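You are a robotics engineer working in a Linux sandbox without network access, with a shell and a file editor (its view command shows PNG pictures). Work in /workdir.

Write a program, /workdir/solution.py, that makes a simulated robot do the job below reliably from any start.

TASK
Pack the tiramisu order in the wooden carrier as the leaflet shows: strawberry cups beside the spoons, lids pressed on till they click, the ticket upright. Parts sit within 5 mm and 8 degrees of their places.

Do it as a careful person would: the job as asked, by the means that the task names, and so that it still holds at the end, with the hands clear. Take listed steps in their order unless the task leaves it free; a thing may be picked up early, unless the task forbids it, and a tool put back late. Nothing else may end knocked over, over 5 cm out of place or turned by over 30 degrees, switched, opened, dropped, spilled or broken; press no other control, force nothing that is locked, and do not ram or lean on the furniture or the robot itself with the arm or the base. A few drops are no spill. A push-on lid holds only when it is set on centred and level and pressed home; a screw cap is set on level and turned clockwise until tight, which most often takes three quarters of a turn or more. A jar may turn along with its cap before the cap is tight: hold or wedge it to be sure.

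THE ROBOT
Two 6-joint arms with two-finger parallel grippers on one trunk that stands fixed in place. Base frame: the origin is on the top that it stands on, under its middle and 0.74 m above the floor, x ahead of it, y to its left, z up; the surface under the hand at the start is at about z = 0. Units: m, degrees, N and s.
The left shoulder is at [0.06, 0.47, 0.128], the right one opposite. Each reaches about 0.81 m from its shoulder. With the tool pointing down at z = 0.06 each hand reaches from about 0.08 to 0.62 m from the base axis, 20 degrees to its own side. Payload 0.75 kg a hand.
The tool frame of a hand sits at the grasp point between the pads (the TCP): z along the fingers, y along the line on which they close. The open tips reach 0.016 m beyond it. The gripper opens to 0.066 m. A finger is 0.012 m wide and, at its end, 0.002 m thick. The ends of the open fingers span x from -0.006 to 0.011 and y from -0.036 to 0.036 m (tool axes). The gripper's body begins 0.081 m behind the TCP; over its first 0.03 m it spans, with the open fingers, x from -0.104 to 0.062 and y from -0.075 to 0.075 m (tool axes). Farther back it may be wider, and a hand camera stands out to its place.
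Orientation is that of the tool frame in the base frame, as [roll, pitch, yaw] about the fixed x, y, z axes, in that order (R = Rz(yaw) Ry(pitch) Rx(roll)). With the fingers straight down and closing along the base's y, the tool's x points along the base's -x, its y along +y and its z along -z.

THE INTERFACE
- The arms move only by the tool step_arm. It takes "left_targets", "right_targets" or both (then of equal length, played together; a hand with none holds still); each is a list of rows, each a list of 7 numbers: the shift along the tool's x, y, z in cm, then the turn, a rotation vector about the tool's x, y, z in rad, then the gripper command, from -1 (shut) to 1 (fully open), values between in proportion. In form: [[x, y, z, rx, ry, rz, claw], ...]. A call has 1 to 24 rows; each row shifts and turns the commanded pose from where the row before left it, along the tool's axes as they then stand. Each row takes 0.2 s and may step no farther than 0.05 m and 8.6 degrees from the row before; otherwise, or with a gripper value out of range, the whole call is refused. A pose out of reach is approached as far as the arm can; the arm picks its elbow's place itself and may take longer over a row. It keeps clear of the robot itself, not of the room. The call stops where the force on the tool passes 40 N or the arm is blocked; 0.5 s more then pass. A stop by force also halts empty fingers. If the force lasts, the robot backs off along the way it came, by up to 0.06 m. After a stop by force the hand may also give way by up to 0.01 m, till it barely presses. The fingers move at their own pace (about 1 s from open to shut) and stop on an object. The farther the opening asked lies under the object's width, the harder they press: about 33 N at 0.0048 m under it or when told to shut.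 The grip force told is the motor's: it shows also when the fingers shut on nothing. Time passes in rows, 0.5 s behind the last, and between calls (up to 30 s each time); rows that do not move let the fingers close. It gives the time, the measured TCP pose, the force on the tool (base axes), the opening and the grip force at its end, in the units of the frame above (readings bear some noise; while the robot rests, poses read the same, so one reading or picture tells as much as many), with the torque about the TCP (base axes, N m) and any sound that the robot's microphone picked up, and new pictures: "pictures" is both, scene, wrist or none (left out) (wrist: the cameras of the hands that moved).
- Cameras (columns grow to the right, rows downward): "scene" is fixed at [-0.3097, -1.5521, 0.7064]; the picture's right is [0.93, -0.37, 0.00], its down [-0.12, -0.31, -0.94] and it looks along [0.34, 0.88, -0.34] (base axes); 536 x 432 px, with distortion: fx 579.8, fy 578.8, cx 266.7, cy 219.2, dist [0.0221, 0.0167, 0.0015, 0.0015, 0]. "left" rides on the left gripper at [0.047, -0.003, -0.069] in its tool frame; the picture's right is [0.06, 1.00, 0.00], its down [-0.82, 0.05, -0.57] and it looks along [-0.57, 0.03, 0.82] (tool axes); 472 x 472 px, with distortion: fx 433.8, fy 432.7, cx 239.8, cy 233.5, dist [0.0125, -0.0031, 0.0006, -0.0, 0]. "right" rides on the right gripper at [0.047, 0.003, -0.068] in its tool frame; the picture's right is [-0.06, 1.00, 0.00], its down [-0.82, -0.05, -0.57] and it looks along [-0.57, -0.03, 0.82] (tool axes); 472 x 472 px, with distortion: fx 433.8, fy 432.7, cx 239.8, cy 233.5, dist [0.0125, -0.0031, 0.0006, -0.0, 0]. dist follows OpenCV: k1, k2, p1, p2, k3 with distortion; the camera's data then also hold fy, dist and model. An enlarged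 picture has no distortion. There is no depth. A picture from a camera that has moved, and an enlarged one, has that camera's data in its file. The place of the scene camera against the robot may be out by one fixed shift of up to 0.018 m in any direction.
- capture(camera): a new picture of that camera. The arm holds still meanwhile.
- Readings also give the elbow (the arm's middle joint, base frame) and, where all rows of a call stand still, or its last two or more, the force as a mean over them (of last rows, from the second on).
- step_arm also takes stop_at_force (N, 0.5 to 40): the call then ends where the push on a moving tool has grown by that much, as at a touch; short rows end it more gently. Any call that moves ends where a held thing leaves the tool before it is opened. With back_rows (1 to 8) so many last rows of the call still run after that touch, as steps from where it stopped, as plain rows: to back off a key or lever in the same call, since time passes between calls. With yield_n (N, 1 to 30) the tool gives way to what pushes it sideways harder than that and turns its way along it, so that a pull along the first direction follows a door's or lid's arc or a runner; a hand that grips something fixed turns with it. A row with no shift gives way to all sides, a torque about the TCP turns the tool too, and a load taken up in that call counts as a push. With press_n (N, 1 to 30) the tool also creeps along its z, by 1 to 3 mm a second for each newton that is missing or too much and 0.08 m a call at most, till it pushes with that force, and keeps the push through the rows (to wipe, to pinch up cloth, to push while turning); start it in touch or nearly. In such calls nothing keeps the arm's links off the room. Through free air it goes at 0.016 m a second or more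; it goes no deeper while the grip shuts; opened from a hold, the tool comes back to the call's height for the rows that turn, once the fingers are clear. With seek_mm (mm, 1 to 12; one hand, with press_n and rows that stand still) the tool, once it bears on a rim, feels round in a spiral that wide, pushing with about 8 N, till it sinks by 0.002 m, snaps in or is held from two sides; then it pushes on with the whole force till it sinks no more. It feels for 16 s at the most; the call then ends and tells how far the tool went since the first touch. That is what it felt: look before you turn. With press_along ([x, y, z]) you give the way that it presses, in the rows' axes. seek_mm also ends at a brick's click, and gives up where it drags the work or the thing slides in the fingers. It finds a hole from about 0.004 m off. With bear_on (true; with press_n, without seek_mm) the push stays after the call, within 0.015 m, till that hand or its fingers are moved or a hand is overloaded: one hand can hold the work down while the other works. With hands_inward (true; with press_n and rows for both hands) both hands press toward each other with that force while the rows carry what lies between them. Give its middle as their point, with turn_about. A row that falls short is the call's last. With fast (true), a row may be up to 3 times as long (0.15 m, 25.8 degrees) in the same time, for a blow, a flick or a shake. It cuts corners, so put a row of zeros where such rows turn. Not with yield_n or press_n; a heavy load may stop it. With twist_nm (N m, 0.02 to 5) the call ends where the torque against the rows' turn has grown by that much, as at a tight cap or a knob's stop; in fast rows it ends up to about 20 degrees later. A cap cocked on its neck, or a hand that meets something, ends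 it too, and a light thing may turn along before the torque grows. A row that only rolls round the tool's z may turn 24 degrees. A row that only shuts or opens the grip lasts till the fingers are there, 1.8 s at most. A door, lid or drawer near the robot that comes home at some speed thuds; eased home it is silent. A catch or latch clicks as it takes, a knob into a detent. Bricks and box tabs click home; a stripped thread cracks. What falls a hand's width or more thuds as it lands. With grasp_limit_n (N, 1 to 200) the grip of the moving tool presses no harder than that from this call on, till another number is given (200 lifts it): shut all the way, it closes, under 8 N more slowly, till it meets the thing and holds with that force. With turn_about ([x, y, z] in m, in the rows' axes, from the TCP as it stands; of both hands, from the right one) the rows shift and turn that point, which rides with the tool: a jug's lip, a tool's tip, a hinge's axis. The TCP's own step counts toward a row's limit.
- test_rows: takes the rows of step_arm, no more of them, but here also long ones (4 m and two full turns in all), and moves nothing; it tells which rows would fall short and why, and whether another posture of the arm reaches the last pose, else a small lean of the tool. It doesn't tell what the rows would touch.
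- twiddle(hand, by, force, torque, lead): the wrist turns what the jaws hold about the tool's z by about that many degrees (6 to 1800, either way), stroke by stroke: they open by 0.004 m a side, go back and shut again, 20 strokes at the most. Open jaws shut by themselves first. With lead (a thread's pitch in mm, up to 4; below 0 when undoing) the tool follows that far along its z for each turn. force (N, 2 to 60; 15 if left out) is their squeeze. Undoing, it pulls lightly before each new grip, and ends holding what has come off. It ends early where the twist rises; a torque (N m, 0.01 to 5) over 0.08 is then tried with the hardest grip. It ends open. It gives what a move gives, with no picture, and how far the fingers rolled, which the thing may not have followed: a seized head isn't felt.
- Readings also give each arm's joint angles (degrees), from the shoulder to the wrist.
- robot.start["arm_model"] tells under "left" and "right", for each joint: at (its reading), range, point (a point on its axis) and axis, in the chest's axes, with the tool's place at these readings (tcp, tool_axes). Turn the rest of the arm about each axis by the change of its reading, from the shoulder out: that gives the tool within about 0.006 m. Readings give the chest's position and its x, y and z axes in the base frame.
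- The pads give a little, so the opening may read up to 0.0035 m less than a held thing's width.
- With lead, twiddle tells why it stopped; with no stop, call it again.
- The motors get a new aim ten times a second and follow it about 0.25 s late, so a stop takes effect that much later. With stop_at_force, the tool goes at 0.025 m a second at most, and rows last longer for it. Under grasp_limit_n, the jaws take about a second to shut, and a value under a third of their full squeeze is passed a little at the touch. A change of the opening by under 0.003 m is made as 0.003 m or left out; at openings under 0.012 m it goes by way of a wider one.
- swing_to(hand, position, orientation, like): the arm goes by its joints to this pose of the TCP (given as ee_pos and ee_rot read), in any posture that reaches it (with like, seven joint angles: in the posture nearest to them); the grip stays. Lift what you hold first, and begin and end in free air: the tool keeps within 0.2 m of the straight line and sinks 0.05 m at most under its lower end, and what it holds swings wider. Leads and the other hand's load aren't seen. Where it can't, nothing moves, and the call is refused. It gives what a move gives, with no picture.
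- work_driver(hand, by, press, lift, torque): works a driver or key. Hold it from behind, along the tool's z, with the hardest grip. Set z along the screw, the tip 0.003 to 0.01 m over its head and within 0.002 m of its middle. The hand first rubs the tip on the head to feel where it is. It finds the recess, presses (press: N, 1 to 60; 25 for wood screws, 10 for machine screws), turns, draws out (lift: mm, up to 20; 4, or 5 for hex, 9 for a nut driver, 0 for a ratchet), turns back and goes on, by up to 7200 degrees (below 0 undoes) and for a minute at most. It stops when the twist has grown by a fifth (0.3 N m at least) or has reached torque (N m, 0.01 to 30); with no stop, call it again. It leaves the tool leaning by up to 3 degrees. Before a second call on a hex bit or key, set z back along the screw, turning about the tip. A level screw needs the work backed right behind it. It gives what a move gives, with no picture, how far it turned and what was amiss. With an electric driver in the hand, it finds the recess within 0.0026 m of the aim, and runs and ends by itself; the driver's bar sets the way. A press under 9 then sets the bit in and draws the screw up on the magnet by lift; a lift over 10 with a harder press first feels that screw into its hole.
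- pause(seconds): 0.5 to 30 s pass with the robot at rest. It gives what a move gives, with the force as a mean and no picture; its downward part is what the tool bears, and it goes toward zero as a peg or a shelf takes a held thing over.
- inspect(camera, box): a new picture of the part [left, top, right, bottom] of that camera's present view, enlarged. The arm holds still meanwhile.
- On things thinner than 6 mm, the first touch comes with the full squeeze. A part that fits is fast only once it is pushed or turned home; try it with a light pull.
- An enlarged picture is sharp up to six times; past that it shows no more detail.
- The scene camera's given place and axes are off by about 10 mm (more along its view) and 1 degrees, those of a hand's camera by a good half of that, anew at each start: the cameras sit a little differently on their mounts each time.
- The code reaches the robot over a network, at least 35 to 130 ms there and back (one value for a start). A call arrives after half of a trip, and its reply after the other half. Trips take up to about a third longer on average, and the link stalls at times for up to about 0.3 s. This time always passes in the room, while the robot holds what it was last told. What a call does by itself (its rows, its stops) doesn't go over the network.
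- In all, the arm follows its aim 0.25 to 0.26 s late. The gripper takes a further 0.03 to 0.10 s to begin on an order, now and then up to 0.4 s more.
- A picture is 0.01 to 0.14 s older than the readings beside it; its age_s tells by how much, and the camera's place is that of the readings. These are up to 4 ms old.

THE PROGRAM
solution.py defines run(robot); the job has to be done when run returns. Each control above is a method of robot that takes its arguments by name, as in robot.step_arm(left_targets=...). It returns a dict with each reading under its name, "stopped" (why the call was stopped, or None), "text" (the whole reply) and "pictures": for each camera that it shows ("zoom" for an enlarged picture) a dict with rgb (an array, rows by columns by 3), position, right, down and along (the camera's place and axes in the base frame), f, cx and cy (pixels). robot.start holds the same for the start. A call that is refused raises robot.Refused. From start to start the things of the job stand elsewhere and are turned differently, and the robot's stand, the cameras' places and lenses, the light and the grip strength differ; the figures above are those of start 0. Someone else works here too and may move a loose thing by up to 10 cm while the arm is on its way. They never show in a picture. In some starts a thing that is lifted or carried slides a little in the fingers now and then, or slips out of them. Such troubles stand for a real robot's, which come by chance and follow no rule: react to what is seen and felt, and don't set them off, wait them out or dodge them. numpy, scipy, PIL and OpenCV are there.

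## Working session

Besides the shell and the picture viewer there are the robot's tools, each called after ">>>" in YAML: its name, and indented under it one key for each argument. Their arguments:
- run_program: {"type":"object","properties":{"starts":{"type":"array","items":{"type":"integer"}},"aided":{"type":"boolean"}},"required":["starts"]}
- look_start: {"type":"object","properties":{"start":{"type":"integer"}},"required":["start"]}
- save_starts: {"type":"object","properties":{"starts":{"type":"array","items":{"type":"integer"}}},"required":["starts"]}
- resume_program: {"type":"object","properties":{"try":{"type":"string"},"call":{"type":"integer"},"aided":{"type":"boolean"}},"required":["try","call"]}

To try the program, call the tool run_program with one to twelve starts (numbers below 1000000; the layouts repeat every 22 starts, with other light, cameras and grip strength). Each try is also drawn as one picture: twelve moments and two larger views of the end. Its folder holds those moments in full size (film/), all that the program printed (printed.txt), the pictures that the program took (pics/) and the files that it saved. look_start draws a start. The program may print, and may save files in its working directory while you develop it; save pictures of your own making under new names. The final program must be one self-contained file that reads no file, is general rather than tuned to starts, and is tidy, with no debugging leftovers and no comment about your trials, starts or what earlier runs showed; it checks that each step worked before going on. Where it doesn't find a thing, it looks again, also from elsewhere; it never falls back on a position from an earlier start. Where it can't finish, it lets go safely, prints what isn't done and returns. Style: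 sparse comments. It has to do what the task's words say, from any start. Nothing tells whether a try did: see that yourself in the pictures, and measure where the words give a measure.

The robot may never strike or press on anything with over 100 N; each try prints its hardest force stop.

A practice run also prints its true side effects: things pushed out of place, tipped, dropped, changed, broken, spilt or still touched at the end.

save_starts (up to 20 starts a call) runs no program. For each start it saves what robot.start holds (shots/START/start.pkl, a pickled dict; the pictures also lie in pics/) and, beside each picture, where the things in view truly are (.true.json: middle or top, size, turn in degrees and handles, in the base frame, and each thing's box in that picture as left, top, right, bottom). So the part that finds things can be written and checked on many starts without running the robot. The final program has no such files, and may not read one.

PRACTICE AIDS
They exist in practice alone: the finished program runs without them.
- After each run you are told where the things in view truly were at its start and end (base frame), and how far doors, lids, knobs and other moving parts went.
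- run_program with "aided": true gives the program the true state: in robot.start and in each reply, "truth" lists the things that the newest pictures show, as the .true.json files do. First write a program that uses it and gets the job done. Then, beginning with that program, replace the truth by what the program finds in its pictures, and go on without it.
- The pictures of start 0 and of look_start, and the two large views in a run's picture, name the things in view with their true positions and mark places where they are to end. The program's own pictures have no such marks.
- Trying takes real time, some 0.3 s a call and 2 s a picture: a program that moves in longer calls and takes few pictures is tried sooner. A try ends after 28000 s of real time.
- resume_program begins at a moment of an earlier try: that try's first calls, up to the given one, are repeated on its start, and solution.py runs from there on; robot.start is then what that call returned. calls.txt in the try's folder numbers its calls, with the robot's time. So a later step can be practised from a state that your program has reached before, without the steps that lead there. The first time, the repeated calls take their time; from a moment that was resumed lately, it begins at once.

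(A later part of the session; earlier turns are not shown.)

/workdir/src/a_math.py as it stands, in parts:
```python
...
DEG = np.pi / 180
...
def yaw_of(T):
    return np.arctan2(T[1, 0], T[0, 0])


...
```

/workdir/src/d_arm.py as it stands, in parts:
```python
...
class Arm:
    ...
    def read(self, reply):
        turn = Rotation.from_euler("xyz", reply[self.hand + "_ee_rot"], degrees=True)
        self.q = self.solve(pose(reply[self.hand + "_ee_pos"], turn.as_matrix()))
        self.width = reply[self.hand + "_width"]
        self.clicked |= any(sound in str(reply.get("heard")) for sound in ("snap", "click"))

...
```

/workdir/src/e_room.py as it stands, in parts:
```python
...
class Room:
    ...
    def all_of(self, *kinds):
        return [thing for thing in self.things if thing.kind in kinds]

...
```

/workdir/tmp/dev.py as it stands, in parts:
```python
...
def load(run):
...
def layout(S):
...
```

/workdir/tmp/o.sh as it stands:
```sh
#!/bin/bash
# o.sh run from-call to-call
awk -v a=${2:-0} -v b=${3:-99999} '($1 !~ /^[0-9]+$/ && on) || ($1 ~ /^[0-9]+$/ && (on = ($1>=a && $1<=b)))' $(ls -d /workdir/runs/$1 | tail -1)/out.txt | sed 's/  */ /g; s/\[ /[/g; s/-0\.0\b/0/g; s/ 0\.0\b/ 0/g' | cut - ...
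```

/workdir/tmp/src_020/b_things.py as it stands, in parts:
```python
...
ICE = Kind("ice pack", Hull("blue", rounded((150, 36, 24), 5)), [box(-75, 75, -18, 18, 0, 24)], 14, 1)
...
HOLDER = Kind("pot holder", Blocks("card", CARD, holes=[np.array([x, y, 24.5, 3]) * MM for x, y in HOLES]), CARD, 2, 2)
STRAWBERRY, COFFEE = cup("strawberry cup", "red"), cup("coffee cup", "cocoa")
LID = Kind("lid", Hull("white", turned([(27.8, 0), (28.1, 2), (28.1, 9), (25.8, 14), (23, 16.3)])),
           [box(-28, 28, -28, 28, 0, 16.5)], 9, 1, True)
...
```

```bash
cd /workdir; W=250 bash tmp/o.sh 021_start2 530 565; cat tmp/j.py; cat tmp/dev.py; python3 - <<'E'
import pickle,numpy as np
np.set_printoptions(suppress=True,precision=3,linewidth=200)
L=pickle.load(open('runs/021_start2/log.pkl','rb'))
for i in list(range(556,564))+[570,571,572]:
    n,k,r=L[i]
    print(i,n,len(k.get('right_targets',[])),r.get('right_ee_pos'),r.get('right_ee_rot'),r.get('right_joint angles'),r.get('right_elbow'))
E
```

```text
 532 768 descend gate 8: 37.7/2.0 30.3/0.6 20.3/1.2 11.8/1.0 9.3/0.7 8.7/0.3 6.7/2.5 6.7/0.9 6.6/1.2 6.3/1.0 6.2/1.0!3 6.0/1.4!4 6.2/0.7!5 [-0.4 0.2 -0.1]
 533 768 !! step_arm None {'heard': 'snap'}
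 534 769 press [4 4 17] [1 3 10] [0.7 0.9 0.9 -0.1 -0.5 0.4]
 535 771 press_on -> True
 535 771 check lid
 539 780 fit#316 l carrie OK 1.00/1.00 297 [0.6 0.3 -0.3 0 0 -0.1] tru [0.1 0.1 -0.3] y-0 t0
 539 780 fit#317 l lid OK 0.99/0.99 76 [-0.1 0.4 0.1 0 0 0] tru [1.2 0.3 0] y-139 t0
 539 780 fit#318 l strawb BAD 0.00/0.00 0 [0.0 0 0 0 0 0] tru [0.7 -0.9 -0.3] y124 t0
 539 780 fit#319 l strawb BAD 0.00/0.00 0 [0 0 0 0 0 0] tru [0.2 0 -0.4] y-98 t0
 539 780 fit#320 l coffee BAD 0.00/0.00 0 [0.0 0 0 0 0 0] tru [1.1 -0.1 -0.2] y124 t0
 539 780 fit#321 l coffee OK 0.94/0.94 46 [-0.1 0.3 0 0 0 0] tru [0.3 1.1 -0.3] y125 t0
 539 780 pack lid 
 539 780 search lid
 542 786 fit#322 r lid OK 1.00/1.00 96 [-0.6 0 0.2 0 0 0] tru [-0.5 1.6 0.4] y-55 t0
 542 786 search -> True
 542 786 pick right lid tilt 24 w56
 543 792 !! step_arm None {'right hand out of reach, approached as far as the arm can': "row 19 (row 19: the arm would meet the robot's body; short by 0.02 m and 0 degrees)"}
 544 793 !! step_arm None {'right hand out of reach, approached as far as the arm can': "row 2 (row 2: the arm would meet the robot's body; short by 0.017 m and 0 degrees)"}
 545 796 !! step_arm None {'right hand out of reach, approached as far as the arm can': "row 11 (row 11: the arm would meet the robot's body; short by 0.018 m and 0 degrees)"}
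 545 796 pick TROUBLE the right arm is held up
 545 796 recover 
 545 796 search carrier
 548 804 fit#323 l carrie OK 1.00/1.00 201 [-0.2 0.2 0.5 0.1 0.1 0.1] tru [0.1 0.6 0.5] y-0 t0
 548 804 search -> True
 548 804 search lid
 551 810 fit#324 r lid OK 1.00/1.00 96 [0.1 -0.2 0 0 0 0] tru [-0.4 1.4 0.3] y-55 t0
 551 810 search -> True
 551 810 pick right lid tilt 24 w56
 552 816 !! step_arm None {'right hand out of reach, approached as far as the arm can': "row 19 (row 19: the arm would meet the robot's body; short by 0.019 m and 0 degrees)"}
 553 819 !! step_arm None {'right hand out of reach, approached as far as the arm can': "row 11 (row 11: the arm would meet the robot's body; short by 0.021 m and 0 degrees)"}
 554 821 !! step_arm None {'right hand out of reach, approached as far as the arm can': "row 4 (row 4: the arm would meet the robot's body; short by 0.019 m and 0 degrees)"}
 554 821 pick TROUBLE the right arm is held up
 554 821 recover 
 554 821 search carrier
 557 829 fit#325 l carrie OK 1.00/1.00 200 [0.2 0 0.7 0.1 0.1 0] tru [0.1 0.4 0.7] y-0 t0
 557 829 search -> True
 557 829 search lid
 560 835 fit#326 r lid OK 0.99/0.99 95 [0.3 0.1 0.2 0 0 0] tru [-0.1 1.6 0.4] y-55 t0
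 560 835 search -> True
 560 835 pick right lid tilt 24 w56
 561 840 !! step_arm None {'right hand out of reach, approached as far as the arm can': "row 19 (row 19: the arm would meet the robot's body; short by 0.016 m and 0 degrees)"}
 562 844 !! step_arm None {'right hand out of reach, approached as far as the arm can': "row 11 (row 11: the arm would meet the robot's body; short by 0.019 m and 0 degrees)"}
 563 845 !! step_arm None {'right hand out of reach, approached as far as the arm can': "row 3 (row 3: the arm would meet the robot's body; short by 0.004 m and 0 degrees)"}
 563 845 pick TROUBLE the right arm is held up
 563 845 recover 
 563 845 search carrier
# j.py RUN from to hand : commanded and measured joint changes
exec(open('/workdir/tmp/fv.py').read().split("if __name__")[0])
def moves(run,hand):
    R,L,F=opened(run); a=getattr(R,hand); C=a.chain(a.command); out=[]
    for i,(n,k,r) in enumerate(L):
        if n=='step_arm' and hand+'_targets' in k:
            for row in k[hand+'_targets']: C=C@twist(np.r_[np.array(row[:3])/100,row[3:6]])
            a.read(r)
            if r['stopped']: C=a.chain(a.q)
            out.append((i,a.solve(C),a.q.copy(),len(k[hand+'_targets']),np.array(r[hand+'_wrist_force']),a.chain(a.q)[:3,3],a.lags(a.q)))
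    return out
if __name__=='__main__':
    M=moves(sys.argv[1],sys.argv[4])
    for p,m in zip(M,M[1:]):
        if int(sys.argv[2])<=m[0]<=int(sys.argv[3]): print(m[0],m[3],'dc',(m[1]-p[1])/DEG,'dq',(m[2]-p[2])/DEG,'lag',(m[1]-m[2])/DEG,((m[5]-p[5])*1e3).round(1),m[4].round())
    print([x/DEG for x in m[6]])
import sys,pickle,glob,json,os,time
G=globals()
for f in sorted(glob.glob('/workdir/src/*.py')): exec(compile(open(f).read(),f,'exec'),G)
np.set_printoptions(suppress=True,precision=2,linewidth=200)
U=np.repeat([1000,1/DEG],3)
def draw(fit,im=None,scale=2):
    if im is None: im=cv2.resize(fit.view.rgb.astype(np.uint8),None,fx=scale,fy=scale,interpolation=cv2.INTER_CUBIC)
    p,uv,n,k=fit.outline()
    for a,kk in zip(uv,k): cv2.circle(im,tuple(((a+.5)*scale*16-8).round().astype(int)),int(10*scale**.5),[(0,255,0),(0,255,255),(255,0,255)][kk],-1,cv2.LINE_AA,4)
    return im
def show(ims,cols=2,out='/workdir/tmp/m.png',size=None):
    ims=[cv2.resize(i,(size,size),interpolation=cv2.INTER_AREA) if size else i for i in ims]
    while len(ims)%cols: ims.append(ims[0]*0)
    cv2.imwrite(out,np.vstack([np.hstack(ims[i:i+cols]) for i in range(0,len(ims),cols)])[...,::-1])
def fat(r):
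    r=dict(r); r['pictures']={k:{**p,'rgb':cv2.imdecode(p['rgb'],1)} for k,p in r.get('pictures',{}).items()}; return r
def load(run):
    d=glob.glob(f'/workdir/runs/{run}')[0]; L=pickle.load(open(d+'/log.pkl','rb'))
    class Rb: start=fat(L[0][2])
    R=Room(Rb); V=[]
    for i,(n,k,r) in enumerate(L):
        for a in R.arms:
            if a.hand+'_ee_pos' in r: a.read(r)
            if i and a.hand in r['pictures']: v=View(fat(r)['pictures'][a.hand],a); v.i=i; V.append(v)
    for a in R.arms: find_mount(a,[v for v in V if v.arm is a][:6])
    for v in V: v.develop()
    R.truth=json.load(open(d+'/truth.json')) if os.path.exists(d+'/truth.json') else None
    return R,V,L
def truthT(t):
    n=t['name']; T=flat(*t['centre'][:2],t['yaw']*DEG)
    if 'carrier' in n: T=T@pose((-.01,-.007,0))
    if 'spoon' in n or 'ticket' in n: T=raised(T,.006)
    return T
NAMES={'carrier':'carrier','ice pack':'ice','pot holder':'holder','strawberry cup':'straw','coffee cup':'coffee','lid':'lid','spoon':'spoon','ticket':'ticket'}
def layout(S):
    class Rb: start=pickle.load(open(f'/workdir/shots/{S}/start.pkl','rb'))
    R=Room(Rb); tr={}
    for f in sorted(glob.glob(f'/workdir/shots/{S}/pics/*.true.json')):
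        for t in json.load(open(f))['things']: tr[(t['name'],tuple(t['centre']))]=t
    tr=list(tr.values())
    for th in R.things:
        c=[t for t in tr if NAMES.get(th.kind.name,'??') in t['name']]
        if c: th.T=truthT(c[0]); tr.remove(c[0])
    tk=R.all_of(TICKET)[0].T; R.rack.T=flat(round(tk[0,3],2),tk[1,3]+.0855)
    x=R.rack.T[0,3]; R.leaflet.T=flat(x+.036,R.rack.T[1,3]-.36)
    for a in R.arms: a.q=a.angles(outlook(a,*PARKED))
    return R
556 step_arm 0 [0.2119, -0.4597, 0.2605] [-176.5, -19.4, -177.1] [6.8, -26.4, 0.0, 111.6, -2.4, 114.4, 2.6] [-0.0189, -0.4791, 0.4229]
557 capture 0 None None None None
558 step_arm 0 [0.2122, -0.4598, 0.2609] [-176.5, -19.4, -177.1] [6.8, -26.3, 0.0, 111.4, -2.4, 114.4, 2.6] [-0.0189, -0.4791, 0.4229]
559 step_arm 9 [0.1681, -0.3851, 0.1641] [-176.6, -11.1, -144.1] [41.4, -34.1, 0.0, 133.7, -2.3, 91.8, 5.3] [-0.029, -0.549, 0.4099]
560 capture 0 None None None None
561 step_arm 21 [0.1966, -0.3714, 0.0772] [179.3, 21.8, -75.2] [9.9, -29.5, 0.0, 150.8, 24.3, 63.6, -107.0] [-0.035, -0.4861, 0.4181]
562 step_arm 13 [0.1954, -0.3719, 0.079] [179.6, 22.0, -75.7] [9.5, -30.5, 0.0, 151.0, 24.4, 64.0, -106.7] [-0.0399, -0.4869, 0.4169]
563 step_arm 6 [0.1953, -0.3719, 0.0795] [-179.9, 21.8, -75.0] [9.8, -30.9, 0.0, 151.1, 24.2, 63.9, -106.8] [-0.0409, -0.487, 0.4158]
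570 step_arm 21 [0.1933, -0.373, 0.0806] [179.2, 21.9, -75.1] [9.5, -30.7, 0.0, 150.8, 24.0, 65.0, -106.9] [-0.041, -0.487, 0.4159]
571 step_arm 4 [0.1971, -0.372, 0.0771] [-179.8, 21.6, -75.3] [9.7, -30.3, 0.0, 151.3, 24.3, 62.9, -106.9] [-0.0381, -0.4869, 0.4172]
572 step_arm 13 [0.1956, -0.37, 0.0773] [-180.0, 22.4, -75.3] [9.7, -30.2, 0.0, 151.4, 25.1, 63.2, -107.3] [-0.0381, -0.4869, 0.4172]
```

```bash
cd /workdir; grep -n "TROUBLE\|!!\|UNSEEN\|False\|recover" runs/021_start8/out.txt | cut -c1-250; echo; grep -n "TROUBLE\|!!\|UNSEEN\|False\|recover" runs/021_start7/out.txt | cut -c1-250; echo;  grep -n "TROUBLE\|!!\|UNSEEN\|False\|recover" runs/021_start1/out.txt | cut -c1-250
```

```text
178: 349   524 !! step_arm None {'heard': 'snap'}
212: 406   604 !! step_arm None {'heard': 'snap'}
246: 461   680 !! step_arm None {'heard': 'snap'}
280: 516   756 !! step_arm None {'heard': 'snap'}
293: 524   771 pick TROUBLE the spoon isn't where it was
294: 524   771 recover   
303: 530   781 pick TROUBLE the spoon isn't where it was
304: 530   781 recover   
313: 536   791 pick TROUBLE the spoon isn't where it was
314: 536   791 recover   
323: 542   801 pick TROUBLE the spoon isn't where it was
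324: 542   801 recover   
337: 561   829 place TROUBLE the left arm has no clear way
338: 561   829 pack TROUBLE the left arm has no clear way

116: 234   347 place TROUBLE the right camera has no place to look from
117: 234   347 recover   
136: 274   404 place TROUBLE the right camera has no place to look from
137: 274   404 recover   
153: 297   441 pick TROUBLE the coffee cup isn't where it was
154: 297   441 recover   
240: 432   625 !! step_arm None {'heard': 'snap'}
273: 484   694 !! step_arm None {'heard': 'snap'}
309: 547   775 !! step_arm None {'heard': 'snap'}
342: 607   857 !! step_arm None {'heard': 'snap'}
449: 814  1131   lower -> False
454: 826  1142   lower -> False
459: 836  1150   lower -> False
464: 847  1160   lower -> False
469: 860  1171   lower -> False
474: 878  1187   lower -> False

184: 353   506 !! step_arm None {'heard': 'snap'}
217: 401   572 !! step_arm None {'heard': 'snap'}
253: 452   639 !! step_arm None {'heard': 'snap'}
287: 508   711 !! step_arm None {'heard': 'snap'}
```

```bash
cd /workdir; W=250 bash tmp/o.sh 021_start8 516 600
```

```text
 516 756 !! step_arm None {'heard': 'snap'}
 517 757 press [-2 -12 13] [2 2 19] [-1 -6 7] [0.5 1.1 1.2 0.3 -0.6 0.1]
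 518 759 press_on -> True
 518 759 check lid
 522 767 fit#306 l carrie OK 0.98/0.99 315 [0.0 -0.4 0.7 0.2 0.1 0.1] tru [-4.0 -1.2 0.7] y-0 t0
 522 767 fit#307 l lid OK 0.99/0.99 78 [1.2 -0.8 0.1 0 0 0] tru [-2.7 -1.9 0.9] y40 t0
 522 767 fit#308 l strawb BAD 0.00/0.00 0 [0.0 0 0 0 0 0] tru [-4.0 -2.4 0.3] y23 t0
 522 767 fit#309 l strawb BAD 0.00/0.00 0 [0.0 0 0 0 0 0] tru [-4.1 -1.3 0.7] y-17 t0
 522 767 fit#310 l coffee BAD 0.00/0.00 0 [0.0 0 0 0 0 0] tru [-2.8 -3.6 1.0] y66 t0
 522 767 fit#311 l coffee BAD 0.00/0.00 0 [0.0 0 0 0 0 0] tru [-3.6 -2.9 0.4] y-33 t0
 522 767 pack spoon 
 522 767 pick left spoon tilt -32 w2
 524 771 fit#312 l spoon BAD 0.47/0.47 41 [-1.5 -0.5 0.1 0.2 -0.5 -0.6] tru [-3.7 -0.7 0.1] y-1 t3
 524 771 pick TROUBLE the spoon isn't where it was
 524 771 recover 
 524 771 search carrier
 526 775 fit#313 l carrie OK 1.00/1.00 223 [0.0 0.4 0.4 -0.1 0.2 0] tru [-3.4 -1.2 0.3] y-0 t0
 526 775 search -> True
 526 775 search rack
 528 778 fit#314 l rack OK 0.98/0.99 89 [0.7 0 0.2 0 0 0.3] 
 528 778 search -> True
 528 778 pick left spoon tilt -32 w2
 530 781 fit#315 l spoon BAD 0.41/0.47 36 [-0.1 -1.1 0.1 -0.5 -1.4 -0.6] tru [-3.5 -1.4 0.1] y-1 t3
 530 781 pick TROUBLE the spoon isn't where it was
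 530 781 recover 
 530 781 search carrier
 532 785 fit#316 l carrie OK 1.00/1.00 225 [-0.3 0.2 0.7 0 0.2 0] tru [-3.1 -1.0 0.6] y-0 t0
 532 785 search -> True
 532 785 search rack
 534 788 fit#317 l rack OK 0.97/0.98 88 [-0.1 0 0.1 0 0 0] 
 534 788 search -> True
 534 788 pick left spoon tilt -32 w2
 536 791 fit#318 l spoon BAD 0.47/0.50 40 [-1.8 0.4 0.1 -0.5 -0.3 -0.4] tru [-2.2 -0.6 0.1] y-1 t3
 536 791 pick TROUBLE the spoon isn't where it was
 536 791 recover 
 536 791 search carrier
 538 795 fit#319 l carrie OK 1.00/1.00 226 [0.1 0 0.4 0 0.2 0] tru [-3.1 -1.2 0.4] y-0 t0
 538 795 search -> True
 538 795 search rack
 540 798 fit#320 l rack OK 0.97/0.98 87 [-0.1 0 0.2 0 0 0] 
 540 798 search -> True
 540 798 pick left spoon tilt -32 w2
 542 801 fit#321 l spoon BAD 0.49/0.52 42 [0.2 -0.9 0 -1.3 -1.7 -1.3] tru [-2.8 -1.4 0] y-1 t3
 542 801 pick TROUBLE the spoon isn't where it was
 542 801 recover 
 542 801 search carrier
 544 804 fit#322 l carrie OK 1.00/1.00 225 [0.2 -0.2 0.5 0 0.2 0] tru [-3.3 -1.5 0.5] y-0 t0
 544 804 search -> True
 544 804 search rack
 546 808 fit#323 l rack OK 0.97/0.98 87 [-0.2 0 0.2 0 0 0] 
 546 808 search -> True
 546 808 pick left spoon tilt -32 w2
 548 810 fit#324 l spoon OK 0.60/0.70 52 [0.1 0.9 0.1 -2.2 -1.4 -0.3] tru [-0.5 -1.6 0.1] y-0 t3
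 558 825 descend gate 21: 38.5/5.6 32.7/1.2 24.1/1.1 21.4/0.8 18.4/0.4 14.1/0.2 11.6/1.0 8.1/1.6 2.4/1.1 -1.2/0.4 [0.1 -0.2 -0.1]
 559 827 shut 1.2 F 20.8
 561 829 fit#325 l spoon BAD 0.00/0.00 0 [0.0 0 0 0 0 0] tru [-0.4 -1.0 0.4] y-1 t5
 561 829 fit#326 l spoon BAD 0.18/0.30 6 [-0.3 11.8 -0.3 7.4 0.2 0] tru [5.4 -1.0 -0.5] y-1 t5
 561 829 place TROUBLE the left arm has no clear way
 561 829 pack TROUBLE the left arm has no clear way
Stopped, as the left arm has no clear way. Not packed: spoon, spoon, spoon, spoon, ticket.
 561 829 put_back left
 563 831 fit#327 l spoon BAD 0.00/0.00 0 [0.0 0 0 0 0 0] tru [0.3 -0.4 0.9] y-0 t3
 563 831 fit#328 l spoon BAD 0.18/0.24 6 [-0.2 11.8 -0.1 7.4 0.1 0] tru [6.1 -0.3 0.4] y-0 t3
 575 844 descend gate 25: 42.0/2.4 35.8/1.0 31.3/1.0 30.2/1.3 29.7/1.0 27.8/1.0 28.0/1.1 29.0/0.5 26.2/1.2 24.9/0.9 24.3/0.8 24.2/0.8!3 23.6/0.6!6 [-0.1 0.1 0]
 579 853 end, real 876 s
```

```bash
cd /workdir; W=250 bash tmp/o.sh 021_start7 205 310; echo ...; W=330 bash tmp/o.sh 021_start7 780 900
```

```text
 207 303 descend gate 29: 50.7/2.2 40.9/0.9 32.7/0.6 29.2/0.5 27.6/0.8 24.4/1.7 20.9/0.8!-3 21.2/1.1 17.9/0.3 12.4/0.3 3.6/0.5 0/0.5 [0.4 -0.2 0]
 209 303 fit#197 l carrie OK 0.99/0.99 149 [0.0 0.2 0.4 0 0 0] tru [6.0 0.5 0.3] y-0 t0
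 209 303 fit#198 r strawb OK 1.00/1.00 50 [-0.3 -0.2 0.1 -0.2 0.2 0] tru [6.4 0.3 -1.6] y-89 t2
 209 303 fit#199 r carrie BAD 0.92/0.92 12 [0.2 -0.2 -0.1 0 0 0] tru [5.6 0.4 -0.1] y-0 t0
 209 303 fit#200 l strawb BAD 1.00/1.00 16 [-0.1 -0.1 0.1 -0.1 0 0] tru [6.7 0.3 -1.1] y-89 t2
 209 303 lower -> True
 211 307 check strawberry cup
 214 313 fit#201 l carrie OK 0.99/1.00 161 [0.5 -0.3 -0.1 0 0 0] tru [5.6 0 -0.1] y-0 t0
 214 313 fit#202 l strawb OK 0.96/0.96 66 [-0.6 -1.0 0 0 0 0] tru [5.5 0.4 0] y-89 t0
 214 313 fit#203 l strawb BAD 0.68/0.68 17 [0.3 -0.3 0 0 0 0] tru [5.1 0.5 -0.1] y-41 t0
 214 313 pack coffee cup 
 214 313 search coffee cup
 217 321 fit#204 r coffee OK 0.87/0.87 60 [-0.1 -0.2 -0.7 -0.1 0.1 0] tru [6.0 -1.0 -0.7] y38 t0
 217 321 fit#205 r coffee OK 0.83/0.83 24 [0.4 -0.8 -0.1 0 0 0] tru [6.1 -0.6 -0.1] y-74 t0
 217 321 fit#206 r lid OK 1.00/1.00 35 [-0.2 0.2 -0.1 0 0 0] tru [6.2 -1.2 0.2] y-174 t0
 217 321 fit#207 r lid OK 1.00/1.00 96 [-0.3 -0.7 -1.2 -0.1 0.2 0] tru [6.6 -0.4 -1.0] y-89 t0
 217 321 search -> True
 218 325 pick left coffee cup tilt 24 w51
 220 330 fit#208 l coffee OK 0.94/0.94 48 [-0.5 2.0 -0.4 0.1 0 0] tru [5.5 1.0 -0.4] y38 t0
 230 339 descend gate 18: 34.2/6.5 25.6/2.0 26.7/0.2 19.5/1.1 15.7/0.6 13.6/0.5 12.6/0.6 10.4/0.5 9.4/1.1 4.1/0.5 -0.6/0.5 [0 0 -0.2]
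 231 341 shut 48.1 F 8.3
 233 343 fit#209 l coffee OK 0.82/0.82 70 [0.8 -1.0 -0.7 -0.4 -0.3 0] tru [5.5 0.5 -1.8] y38 t0
 234 347 place TROUBLE the right camera has no place to look from
 234 347 recover 
 234 347 put_back left
 236 351 fit#210 l coffee OK 0.81/0.81 69 [-0.1 0 0 0 0.1 0] tru [6.0 0.3 -1.3] y38 t1
 250 365 descend gate 5: 63.7/2.1 58.8/0.7 48.7/0.2 43.7/0.6 35.7/0.3 28.3/0.3 16.5/1.2 15.8/0.8 10.2/0.9 9.8/1.0 8.4/1.8 5.7/2.0 2.9/0.8 3.6/2.3 -0.3/2.0 [-0.2 0 0]
 252 368 search carrier
 254 371 fit#211 l carrie OK 1.00/1.00 241 [0.5 0.3 0.1 -0.1 0.1 0] tru [6.1 -0.2 0] y-0 t0
 254 371 fit#212 l coffee OK 0.97/0.97 112 [0.5 1.6 -0.9 0.1 0.1 0.1] tru [5.6 -0.4 -0.9] y37 t0
 254 371 search -> True
 254 371 search coffee cup
 257 378 fit#213 r coffee OK 0.86/0.86 60 [-0.4 -0.5 -0.8 -0.1 0.1 0] tru [5.3 -0.9 -0.8] y37 t0
 257 378 fit#214 r coffee OK 0.83/0.83 24 [-0.4 0.1 0.1 0 0 0] tru [5.7 -0.5 0.1] y-74 t0
 257 378 fit#215 r lid OK 1.00/1.00 32 [-0.5 -0.1 -0.1 0 0 0] tru [5.6 -1.3 0.1] y-174 t0
 257 378 fit#216 r lid OK 1.00/1.00 96 [-0.4 -0.2 -1.2 -0.1 0.2 0] tru [6.2 -0.5 -1.0] y-89 t0
 257 378 search -> True
 258 382 pick left coffee cup tilt 24 w51
 260 386 fit#217 l coffee OK 0.93/0.93 51 [-0.1 2.2 -0.5 0 0 0] tru [5.3 1.3 -0.5] y37 t0
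 270 396 descend gate 18: 34.1/7.2 25.9/1.1 20.8/1.2 17.4/0.4 13.9/0.8 13.8/0.4 13.3/0.4 10.3/0.3 7.2/1.1 1.7/1.1 0.3/0.9 [-0.2 0 0]
 271 398 shut 47.3 F 7.9
 273 400 fit#218 l coffee OK 0.80/0.80 70 [0.8 -1.1 -0.8 -0.3 -0.1 0] tru [6.5 0.7 -1.7] y37 t1
 274 404 place TROUBLE the right camera has no place to look from
 274 404 recover 
 274 404 put_back left
 276 408 fit#219 l coffee OK 0.82/0.82 71 [0 0 0 0 0.1 0] tru [6.4 0.9 -1.3] y37 t0
 287 420 descend gate 5: 51.7/0.6 40.3/1.7 31.3/1.6 26.6/0.9 16.0/0.5 11.9/1.3 7.4/0.9 6.3/1.1 4.9/0.7 4.4/0.9 3.6/1.2 0.3/0.3 [-0.1 0 0]
 289 424 search carrier
 291 426 fit#220 l carrie OK 1.00/1.00 236 [-0.3 -0.1 0.2 -0.1 0.2 -0.1] tru [6.0 0 0.1] y-0 t0
 291 426 fit#221 l coffee OK 0.95/0.95 110 [-1.5 -0.1 -0.8 0.1 0.1 -0.1] tru [5.9 0.1 -0.8] y37 t0
 291 426 search -> True
 291 426 search coffee cup
 294 433 fit#222 r coffee OK 0.86/0.86 59 [0.1 -0.6 -0.7 -0.1 0.1 0] tru [6.0 -0.5 -0.7] y37 t0
 294 433 fit#223 r coffee OK 0.82/0.82 23 [0.3 0.1 0.1 0 0 0] tru [6.0 -0.4 0.1] y-74 t0
 294 433 fit#224 r lid OK 1.00/1.00 33 [0.3 0.3 0 0 0 0] tru [5.9 -1.0 0.2] y-174 t0
 294 433 fit#225 r lid OK 1.00/1.00 96 [0.1 0.3 -1.1 0 0.1 0] tru [6.3 -0.2 -0.9] y-89 t0
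 294 433 search -> True
 295 437 pick left coffee cup tilt 24 w51
 297 441 fit#226 l coffee BAD 0.00/0.08 0 [-0.3 -0.7 0.2 0 0 0] tru [8.8 54.9 0.2] y45 t0
 297 441 pick TROUBLE the coffee cup isn't where it was
 297 441 recover 
 297 441 search carrier
 299 445 fit#227 l carrie OK 1.00/1.00 235 [-0.1 0 0.2 0 0.2 0.1] tru [6.1 0 0.2] y-0 t0
 299 445 fit#228 l coffee BAD 0.01/0.09 1 [0.1 0.4 -0.3 0 0 0] tru [9.2 55.9 -0.3] y45 t0
 299 445 fit#229 l coffee OK 0.89/0.89 93 [2.1 -5.4 -0.7 0.1 0.1 0] tru [5.2 0.1 -0.7] y45 t0
 299 445 search -> True
 299 445 search coffee cup
 302 451 fit#230 r coffee OK 0.88/0.88 60 [0.1 -1.3 -0.6 -0.1 0.1 0] tru [5.3 -1.2 -0.6] y45 t0
 302 451 fit#231 r coffee OK 0.93/0.93 42 [0 -0.4 -0.2 -0.1 0 0] tru [5.9 -0.8 -0.2] y-74 t0
 302 451 fit#232 r lid OK 1.00/1.00 91 [0.4 -0.3 -0.4 0 0 0] tru [6.3 -1.3 -0.2] y-174 t0
 302 451 fit#233 r lid OK 1.00/1.00 96 [0.3 -0.2 -1.3 -0.1 0.1 0] tru [6.6 -0.3 -1.0] y-89 t0
 302 451 search -> True
 303 454 pick left coffee cup tilt 40 w51
 305 459 fit#234 l coffee OK 1.00/1.00 47 [-0.5 2.7 -0.8 0.1 0 0] tru [4.8 1.5 -0.8] y45 t0
...
 781 1086 check spoon 
 781 1086 fit#401 r carrie OK 0.91/0.93 132 [-0.1 -0.1 -0.4 0 0 0] tru [5.5 0.4 -0.4] y-0 t0
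 781 1086 fit#402 r spoon OK 0.94/0.94 72 [-0.5 0.1 0.1 -1.4 -1.4 0.1] tru [4.8 1.7 -0.3] y-0 t2
 781 1086 pack ticket 
 782 1091 pick left ticket tilt 0 w2
 785 1097 fit#403 l ticket OK 1.00/1.00 58 [0.1 -0.9 0 -2.4 -0.6 0] tru [6.0 0.4 -0.5] y-0 t2
 795 1108 descend gate 22: 38.5/3.1 34.1/0.3 25.2/0.9 22.5/0.9 20.0/1.2 17.1/0.9 14.3/1.2 10.7/0.9 5.8/0.7 -3.0/0.1 [-0.1 -0.6 -0.3]
 796 1110 shut 0.5 F 29.6
 798 1112 fit#404 l ticket OK 1.00/1.00 58 [-2.2 -0.4 1.2 -0.4 0.6 0.3] tru [6.5 1.7 1.2] y0 t3
 801 1119 fit#405 r carrie BAD 1.00/1.00 17 [1.0 -0.6 0 -0.1 0 -0.1] tru [4.9 -0.6 0] y-1 t0
 804 1121 fit#406 r carrie BAD 0.94/0.94 16 [1.0 -0.5 -0.1 -0.1 0 -0.1] tru [5.0 -0.6 -0.1] y-0 t0
 804 1121 fit#407 l ticket OK 0.97/0.97 56 [-2.5 -0.4 0.9 -0.3 1.6 0] tru [5.2 3.2 2.5] y-0 t0
 804 1121 fit#408 l carrie BAD 1.00/1.00 16 [0.0 -0.2 0.1 0 0 0] tru [5.4 0.3 0.1] y-0 t0
 813 1130 descend gate 20: 36.0/2.7 29.9/1.1 27.5/0.2 25.6/0.4 23.3/1.0 22.5/0.9 22.6/0.8 21.0/1.2 21.0/0.7 21.0/0.6!4 [0.2 0.2 -0.1]
 814 1131 lower -> False
 816 1131 fit#409 r carrie BAD 0.94/0.94 16 [1.1 -0.2 0 0 -0.1 -0.1] tru [5.3 -0.7 0] y-0 t0
 816 1131 fit#410 l ticket OK 0.98/0.98 54 [0.2 -0.1 -0.3 -0.1 0.4 -0.1] tru [5.6 2.5 2.0] y0 t2
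 816 1131 fit#411 l carrie BAD 1.00/1.00 15 [0.0 0 0 0 0 0] tru [5.5 0.4 0] y-0 t0
 825 1140 descend gate 20: 30.5/1.7 26.9/1.5 25.8/0.5 24.7/0.8 24.3/0.8 23.6/0.1 21.2/1.0 20.4/0.3 20.4/2.0!3 20.4/1.5!4 [0.2 0.3 0.2]
 826 1142 lower -> False
 828 1142 fit#412 r carrie BAD 0.94/0.94 16 [1.1 -0.4 0 -0.1 0 -0.1] tru [5.1 -0.7 0] y-1 t0
 828 1142 fit#413 l ticket OK 1.00/1.00 53 [0.4 -0.1 -0.1 -0.1 -0.2 0] tru [5.5 1.9 0.9] y0 t2
 828 1142 fit#414 l carrie OK 1.00/1.00 35 [0.0 -0.1 0 0 0 0] tru [5.4 0.4 0] y-0 t0
 835 1149 descend gate 20: 30.4/1.3 28.6/1.0 23.6/0.2 21.4/0.3 20.5/0.4 20.4/0.3 20.4/0.4 20.4/1.5!4 [0.2 0.3 0.1]
 836 1150 lower -> False
 838 1150 fit#415 r carrie BAD 1.00/1.00 16 [1.2 -0.3 0.1 0 -0.1 -0.1] tru [5.2 -0.8 0.1] y-1 t0
 838 1150 fit#416 l ticket OK 0.94/0.96 50 [0.3 0 -0.1 0 -0.2 0] tru [5.0 2.1 1.9] y0 t2
 838 1150 fit#417 l carrie OK 1.00/1.00 35 [0.0 -0.1 0.1 0 0 0] tru [5.4 0.4 0.1] y-0 t0
 846 1158 descend gate 20: 31.3/2.4 27.9/1.1 26.9/0.4 24.4/0.2 22.3/0.5 22.0/0.5 22.0/0.3 22.0/0.4!3 21.8/0.9!5 [0.4 0.2 0.2]
 847 1160 lower -> False
 849 1160 fit#418 r carrie BAD 1.00/1.00 16 [1.1 -0.5 -0.3 -0.1 0 -0.1] tru [5.0 -0.7 -0.3] y-0 t0
 849 1160 fit#419 l ticket OK 0.89/0.89 48 [-0.1 0 -0.5 0 0.3 0] tru [5.9 1.4 1.3] y-0 t1
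 849 1160 fit#420 l carrie OK 1.00/1.00 35 [0.0 -0.1 0.2 0 0 0] tru [5.4 0.4 0.2] y-0 t0
 859 1169 descend gate 20: 30.6/0.8 26.0/0.7 22.8/1.1 25.0/1.6 24.0/1.1 21.7/1.6 21.5/0.3 20.6/2.9 20.7/2.9 20.7/2.8!4 20.7/2.5!5 [0.4 0.1 0.1]
 860 1171 lower -> False
 862 1171 fit#421 r carrie BAD 1.00/1.00 15 [1.3 -0.4 -0.1 -0.1 -0.1 -0.1] tru [5.1 -0.9 -0.1] y-1 t0
 862 1171 fit#422 l ticket OK 1.00/1.00 54 [-0.5 -0.1 0 0 0.4 0] tru [5.0 1.0 0.6] y-0 t0
 862 1171 fit#423 l carrie OK 1.00/1.00 35 [0.0 -0.1 0 0 0 0] tru [5.5 0.4 0] y-0 t0
 877 1186 descend gate 20: 35.1/1.4 28.0/1.0 23.7/1.3 23.9/1.4 25.6/1.3 26.2/0.8 26.7/1.1 26.8/2.1 26.0/1.1 25.3/0.9 23.1/1.4 22.9/0.7 23.2/0.8 20.9/0.7 20.8/1.4!3 20.6/1.8!5 [0.2 0.3 -0.1]
 878 1187 lower -> False
 880 1187 fit#424 r carrie BAD 1.00/1.00 15 [1.2 -0.4 -0.1 -0.1 0 -0.1] tru [5.1 -0.8 -0.1] y-0 t0
 880 1187 fit#425 l ticket OK 0.94/0.94 50 [-0.3 0 0 0 0.3 0] tru [5.2 1.0 0.7] y-0 t0
 880 1187 fit#426 l carrie OK 1.00/1.00 35 [0.0 0.1 0.2 0 0 0] tru [5.6 0.4 0.2] y-0 t0
 889 1197 descend gate 20: 31.0/0.7 26.7/1.0 22.5/0.6 20.1/1.0 17.1/0.5 14.3/0.7 11.9/0.7 5.7/0.5 1.5/0.3 0.7/0.7 [0 0 0.1]
 891 1197 fit#427 r carrie BAD 1.00/1.00 15 [1.1 -0.5 -0.1 -0.1 0 -0.1] tru [5.0 -0.7 -0.1] y-0 t0
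 891 1197 fit#428 l ticket OK 1.00/1.00 38 [-0.2 0 -0.3 -0.1 0.4 0] tru [5.5 0.8 0.1] y-0 t0
 891 1197 fit#429 l carrie OK 1.00/1.00 29 [0 0.2 0.1 0 0 0] tru [5.7 0.4 0.1] y-0 t0
 891 1197 lower -> True
 894 1200 check ticket 
 894 1200 fit#430 r carrie BAD 1.00/1.00 15 [1.1 -0.5 0 -0.1 0 -0.1] tru [5.0 -0.7 0] y-0 t0
 898 1208 fit#431 l carrie OK 1.00/1.00 125 [0.1 -0.1 -0.4 0 0 0] tru [5.4 0.3 -0.4] y-0 t0
 898 1208 fit#432 l ticket OK 0.87/0.93 53 [0.7 0.2 0 -0.5 0.6 -0.1] tru [5.4 0.1 -0.9] y-1 t0
 899 1212 end, real 1272 s
```

```bash
cd /workdir; cat tmp/fv.py; python3 tmp/fv.py 021_start8 312 324 325 326
```

```text
# usage: fv.py run fit-numbers... ; re-runs the logged fits with the present code and draws them
exec(open('/workdir/tmp/dev.py').read())
KINDS={k.name:k for k in ORDER+[CARRIER,RACK]}
def opened(run):
    d=sorted(glob.glob(f'/workdir/runs/{run}'))[-1]; L=pickle.load(open(d+'/log.pkl','rb')); F=pickle.load(open(d+'/fits.pkl','rb'))
    class Rb: start=fat(L[0][2])
    return Room(Rb),L,F
def refit(R,L,r):
    a=R.left if r['hand']=='left' else R.right
    for k in 'q width mount errors grey table'.split(): setattr(a,k,r[k])
    v=View(fat(L[r['i']][2])['pictures'][a.hand],a)
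    return Fit(v,KINDS[r['kind']].shape,r['guess'],np.linalg.inv(r['prior']),r['reach'],r['behind'])
if __name__=='__main__':
    R,L,F=opened(sys.argv[1]); ims=[]
    for n in sys.argv[2:]:
        if n[0]=='c': ims.append(cv2.resize(list(fat(L[int(n[1:])][2])['pictures'].values())[0]['rgb'],(944,944),interpolation=cv2.INTER_CUBIC)); continue
        im=None
        for m in n.rstrip('z').split('+'):
            f=refit(R,L,F[int(m)]); print(m,F[int(m)]['kind'],'%.2f'%f.support,f.count,untwist(inv(f.guess)@f.M)*U,np.sqrt(np.diag(f.cov))*U); im=draw(f,im,4 if n[-1]=='z' else 2)
        if n[-1]=='z':
            uv=f.outline()[1]*4; c=(uv.min(0)+uv.max(0))/2; s=int(np.ptp(uv,axis=0).max()*1.15+80); im=cv2.getRectSubPix(im,(s,s),tuple(c))
        ims.append(im)
    n=len(ims); show(ims,min(n,2) if n in(1,2,4) else 3 if n<=6 else 4,size=640 if n<=2 else 520 if n<=4 else 440 if n<=6 else 350)
312 spoon 0.47 41 [-1.5  -0.47  0.06  0.22 -0.47 -0.59] [0.4  1.2  1.23 1.68 0.33 1.16]
324 spoon 0.60 52 [ 0.14  0.86  0.12 -2.22 -1.37 -0.29] [0.31 1.62 1.23 1.78 0.24 0.72]
325 spoon 0.00 0 [ 0.  0.  0. -0. -0. -0.] [1.26 6.62 3.01 4.   0.8  0.8 ]
326 spoon 0.18 6 [-0.26 11.8  -0.34  7.36  0.15 -0.01] [0.91 1.37 8.01 1.03 0.66 0.8 ]
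```

View /workdir/tmp/m.png

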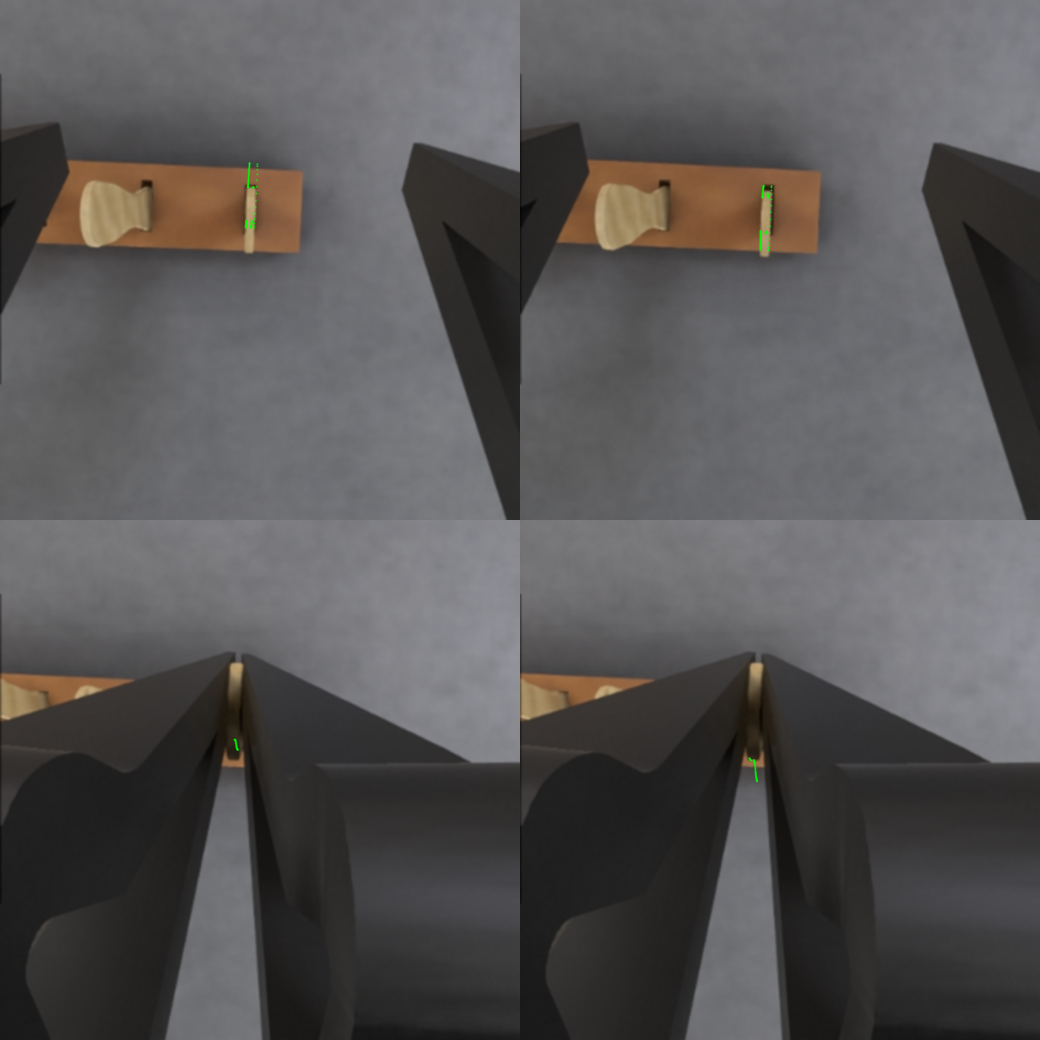

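```bash
cd /workdir; cat tmp/t13.py; python3 - <<'E'
exec(open('/workdir/tmp/dev.py').read())
for S in range(22):
    R=layout(S)
    f=lambda t:'(%4.0f,%4.0f)'%tuple(t.T[:2,3]*1e3) if t.T is not None else '   None    '
    y=lambda t:'%4.0f'%(yaw_of(t.T)/DEG)
    print('%2d'%S,'C',f(R.carrier),y(R.carrier),'R',f(R.rack),'I',f(R.all_of(ICE)[0]),y(R.all_of(ICE)[0]),'H',f(R.all_of(HOLDER)[0]),y(R.all_of(HOLDER)[0]),'cups',*[f(t) for t in R.all_of(STRAWBERRY,COFFEE)],'lids',*[f(t) for t in R.all_of(LID)])
a=R.left; print(a.shoulder,a.upper,a.fore,a.palm,a.limits/DEG)
E
```

```text
exec(open('/workdir/tmp/dev.py').read())
for S in map(int,sys.argv[1:]) if sys.argv[1:] else range(22):
    R=layout(S); out=[]; t0=time.time(); used={}
    for th,y in zip(R.all_of(SPOON),RACK_SLOTS): th.T=R.rack.T@flat(0,y*MM,-np.pi/2,RACK_FLOOR)
    for th in R.things[3:]:
        if th.T is None: out.append('?'); continue
        k=used[th.kind]=used.get(th.kind,-1)+1; seat=seats(th.kind)[k]
        c,a,h,g=plan(R,th,th.T,R.carrier.T@seat)
        if a is None: out.append('NONE')
        else: out.append('%s%+d%s:%.1f'%(a.hand[0],round(-np.arcsin(g[2,0])/DEG),'e'*HOLDS[th.kind].index(h),c))
        R.put(th,R.carrier.T@seat,R.carrier)
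    print(S,' '.join('%-9s'%o for o in out[2:]))
 0 C ( 324,  59)  -90 R ( 500, 351) I ( 249, 537) -105 H ( 279, 310)  170 cups ( 238,-121) ( 335,-212) ( 163, -15) ( 345,-115) lids ( 193,-303) ( 433,-426) ( 444,-147) ( 469,-259)
 1 C ( 369,  76) -175 R ( 500, 351) I ( 268, 539)  -97 H ( 271, 315) -103 cups ( 187,-237) ( 304,-220) ( 140, -35) ( 331,-115) lids ( 240,-374) ( 367,-368) ( 447,-129) ( 422,-229)
 2 C ( 340,  80)  -90 R ( 500, 351) I ( 292, 588)    2 H ( 281, 342)  -69 cups ( 171,-188) ( 250,-215) ( 295, -92) ( 387,-120) lids ( 196,-367) ( 327,-422) ( 468,-123) ( 381,-300)
 3 C ( 290, -22)  -88 R ( 400, 250) I ( 266, 441)  152 H ( 215, 226)   64 cups ( 204,-402) ( 197,-259) (  72,-297) ( 122, -89) lids ( 413,-431) ( 373,-224) ( 361,-344)    None    
 4 C ( 273,  66)  150 R ( 500, 351) I ( 400, 549) -124 H ( 358, 335)  -93 cups ( 379,-244)    None     ( 281,-172) ( 380,-139) lids ( 183,-365) ( 385,-353) ( 468,-106) ( 478,-218)
 5 C ( 303,  81)  101 R ( 500, 351) I ( 373, 597)  128 H ( 285, 364) -139 cups ( 376,-219)    None     ( 185,-124) ( 367,-131) lids ( 158,-286) ( 274,-385) ( 454,-115) ( 471,-243)Traceback (most recent call last):
  File "<stdin>", line 6, in <module>
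  File "<stdin>", line 5, in <lambda>
  File "/workdir/src/a_math.py", line 88, in yaw_of
    return np.arctan2(T[1, 0], T[0, 0])
                      ~^^^^^^
TypeError: 'NoneType' object is not subscriptable
```

```bash
cd /workdir; python3 - <<'E'
exec(open('/workdir/tmp/dev.py').read())
for S in range(6,22):
    R=layout(S)
    f=lambda t:'(%.0f,%.0f)'%tuple(t.T[:2,3]*1e3) if t.T is not None else 'None'
    y=lambda t:'%.0f'%(yaw_of(t.T)/DEG) if t.T is not None else ''
    print('%2d'%S,'C',f(R.carrier),y(R.carrier),'R',f(R.rack),'I',f(R.all_of(ICE)[0]),y(R.all_of(ICE)[0]),'H',f(R.all_of(HOLDER)[0]),y(R.all_of(HOLDER)[0]),'cups',*[f(t) for t in R.all_of(STRAWBERRY,COFFEE)],'lids',*[f(t) for t in R.all_of(LID)])
a=R.left; print(a.shoulder,a.upper,a.fore,a.palm,a.limits/DEG)
E
ls shots | head -50 | tr '\n' ' '; ls tmp
```

```text
 6 C (309,1) 45 R (450,300) I None  H (250,328) 115 cups (84,-150) (295,-312) (238,-181) (320,-185) lids (205,-368) (207,-484) (429,-190) (415,-309)
 7 C (309,100) -92 R (500,351) I (474,524) -176 H (254,366) 178 cups (202,-192) (290,-191) (263,-105) (377,-75) lids (122,-318) (433,-328) (474,-68) (429,-219)
 8 C (311,75) -84 R (450,351) I (279,536) 113 H (254,306) -94 cups (128,-147) (326,-119) (134,-11) (227,-124) lids (178,-285) (335,-424) (425,-139) (396,-313)
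 9 C (331,80) 178 R (500,351) I (406,521) 122 H (318,297) -82 cups (144,-165) (308,-291) (231,-90) (347,-148) lids (151,-348) (363,-391) (457,-107) (464,-271)
10 C (312,-1) -91 R (500,250) I (488,473) 12 H (251,264) 180 cups (268,-292) (355,-379) (109,-93) (352,-233) lids (250,-413) (325,-529) (478,-218) (443,-327)
11 C (306,89) -88 R (500,351) I (295,536) 32 H (314,343) -68 cups (73,-227) (374,-229) (194,-116) (311,-129) lids (198,-294) (295,-356) (421,-131) (445,-321)
12 C (302,80) -98 R (500,351) I (393,576) 10 H (291,362) -95 cups (236,-111) (273,-267) (110,-5) (476,-49) lids (198,-424) (407,-374) (435,-183) (499,-292)
13 C (386,79) -74 R (500,351) I (318,546) -143 H (257,345) 64 cups (268,-137) (298,-233) (155,-49) (366,-158) lids (130,-335) (326,-367) (463,-169) (488,-306)
14 C (363,77) -94 R (500,351) I (200,587) -66 H (314,359) 30 cups (204,-227) None (201,-56) (388,-126) lids (195,-386) (388,-363) (460,-115) (414,-213)
15 C (382,45) 79 R (500,351) I (415,505) 118 H (305,306) -97 cups (184,-160) (341,-237) (203,-64) (334,-136) lids (173,-310) (391,-391) (455,-132) (461,-256)
16 C (298,129) -81 R (450,351) I (250,564) 126 H (290,369) -166 cups (55,-123) (164,-218) (141,-10) (302,-97) lids (35,-271) (305,-266) (420,-197) (423,-306)
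17 C (405,-14) -94 R (500,250) I (256,420) 89 H (227,228) -176 cups (242,-302) (338,-334) (224,-178) (362,-227) lids (155,-271) (209,-432) (449,-216) (434,-369)
18 C (306,-18) -88 R (500,250) I (299,442) -137 H (152,224) -21 cups (93,-324) (340,-283) (243,-256) (356,-210) lids (236,-452) (435,-506) (458,-249) (411,-378)
19 C (333,106) -117 R (500,351) I (293,548) -177 H (259,366) 170 cups (204,-294) (295,-215) (149,-147) (264,-107) lids (198,-433) (422,-415) (474,-147) (567,-292)
20 C (254,-16) -93 R (450,300) I (262,482) -151 H (263,243) -116 cups None None (43,-136) (312,-194) lids (274,-341) (380,-454) (401,-243) (490,-372)
21 C (306,95) -97 R (500,351) I (395,571) 103 H (295,334) -80 cups (116,-112) (233,-166) (201,-91) (364,-118) lids (110,-291) (366,-305) (465,-95) (425,-215)
[0.06 0.47 0.13] 0.30585789183867723 0.29997938262487306 0.19971935309328434 [[-175.02  174.98]
 [-182.78   -8.78]
 [  -9.21  166.79]
 [-174.96  175.04]
 [-105.03  125.97]
 [-175.05  174.95]]
0 1 10 11 12 13 14 15 16 17 18 19 2 20 21 3 4 5 6 7 8 9 an1.py
an2.py
base.py
big0.png
big1.png
big10.png
big11.png
big12.png
big13.png
big14.png
big15.png
big16.png
big17.png
big2.png
big3.png
big4.png
big5.png
big6.png
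big7.png
big8.png
big9.png
cal013.pkl
d008.pkl
dev.py
ed.py
fin.py
fv.py
geo1.py
geo2.py
j.py
kin.py
logger.py
m.png
mont.py
mv.py
o.sh
plot.py
resume.py
s1.py
s2.py
s3.py
scenes0.png
scenes1.png
shapefit.py
sheet.py
src_020
t1.py
t10.py
t11.py
t12.py
t13.py
t14.py
t15.py
t16.py
t17.py
t18.py
t19.py
t2.py
t20.py
t21.py
t22.py
t23.py
t24.py
t25.py
t26.py
t27.py
t28.py
t29.py
t3.py
t30.py
t31.py
t4.py
t5.py
t6.py
t7.py
t8.py
t9.py
tr.py
undef.py
x1.py
x2.py
x3.py
x4.py
x5.py
```

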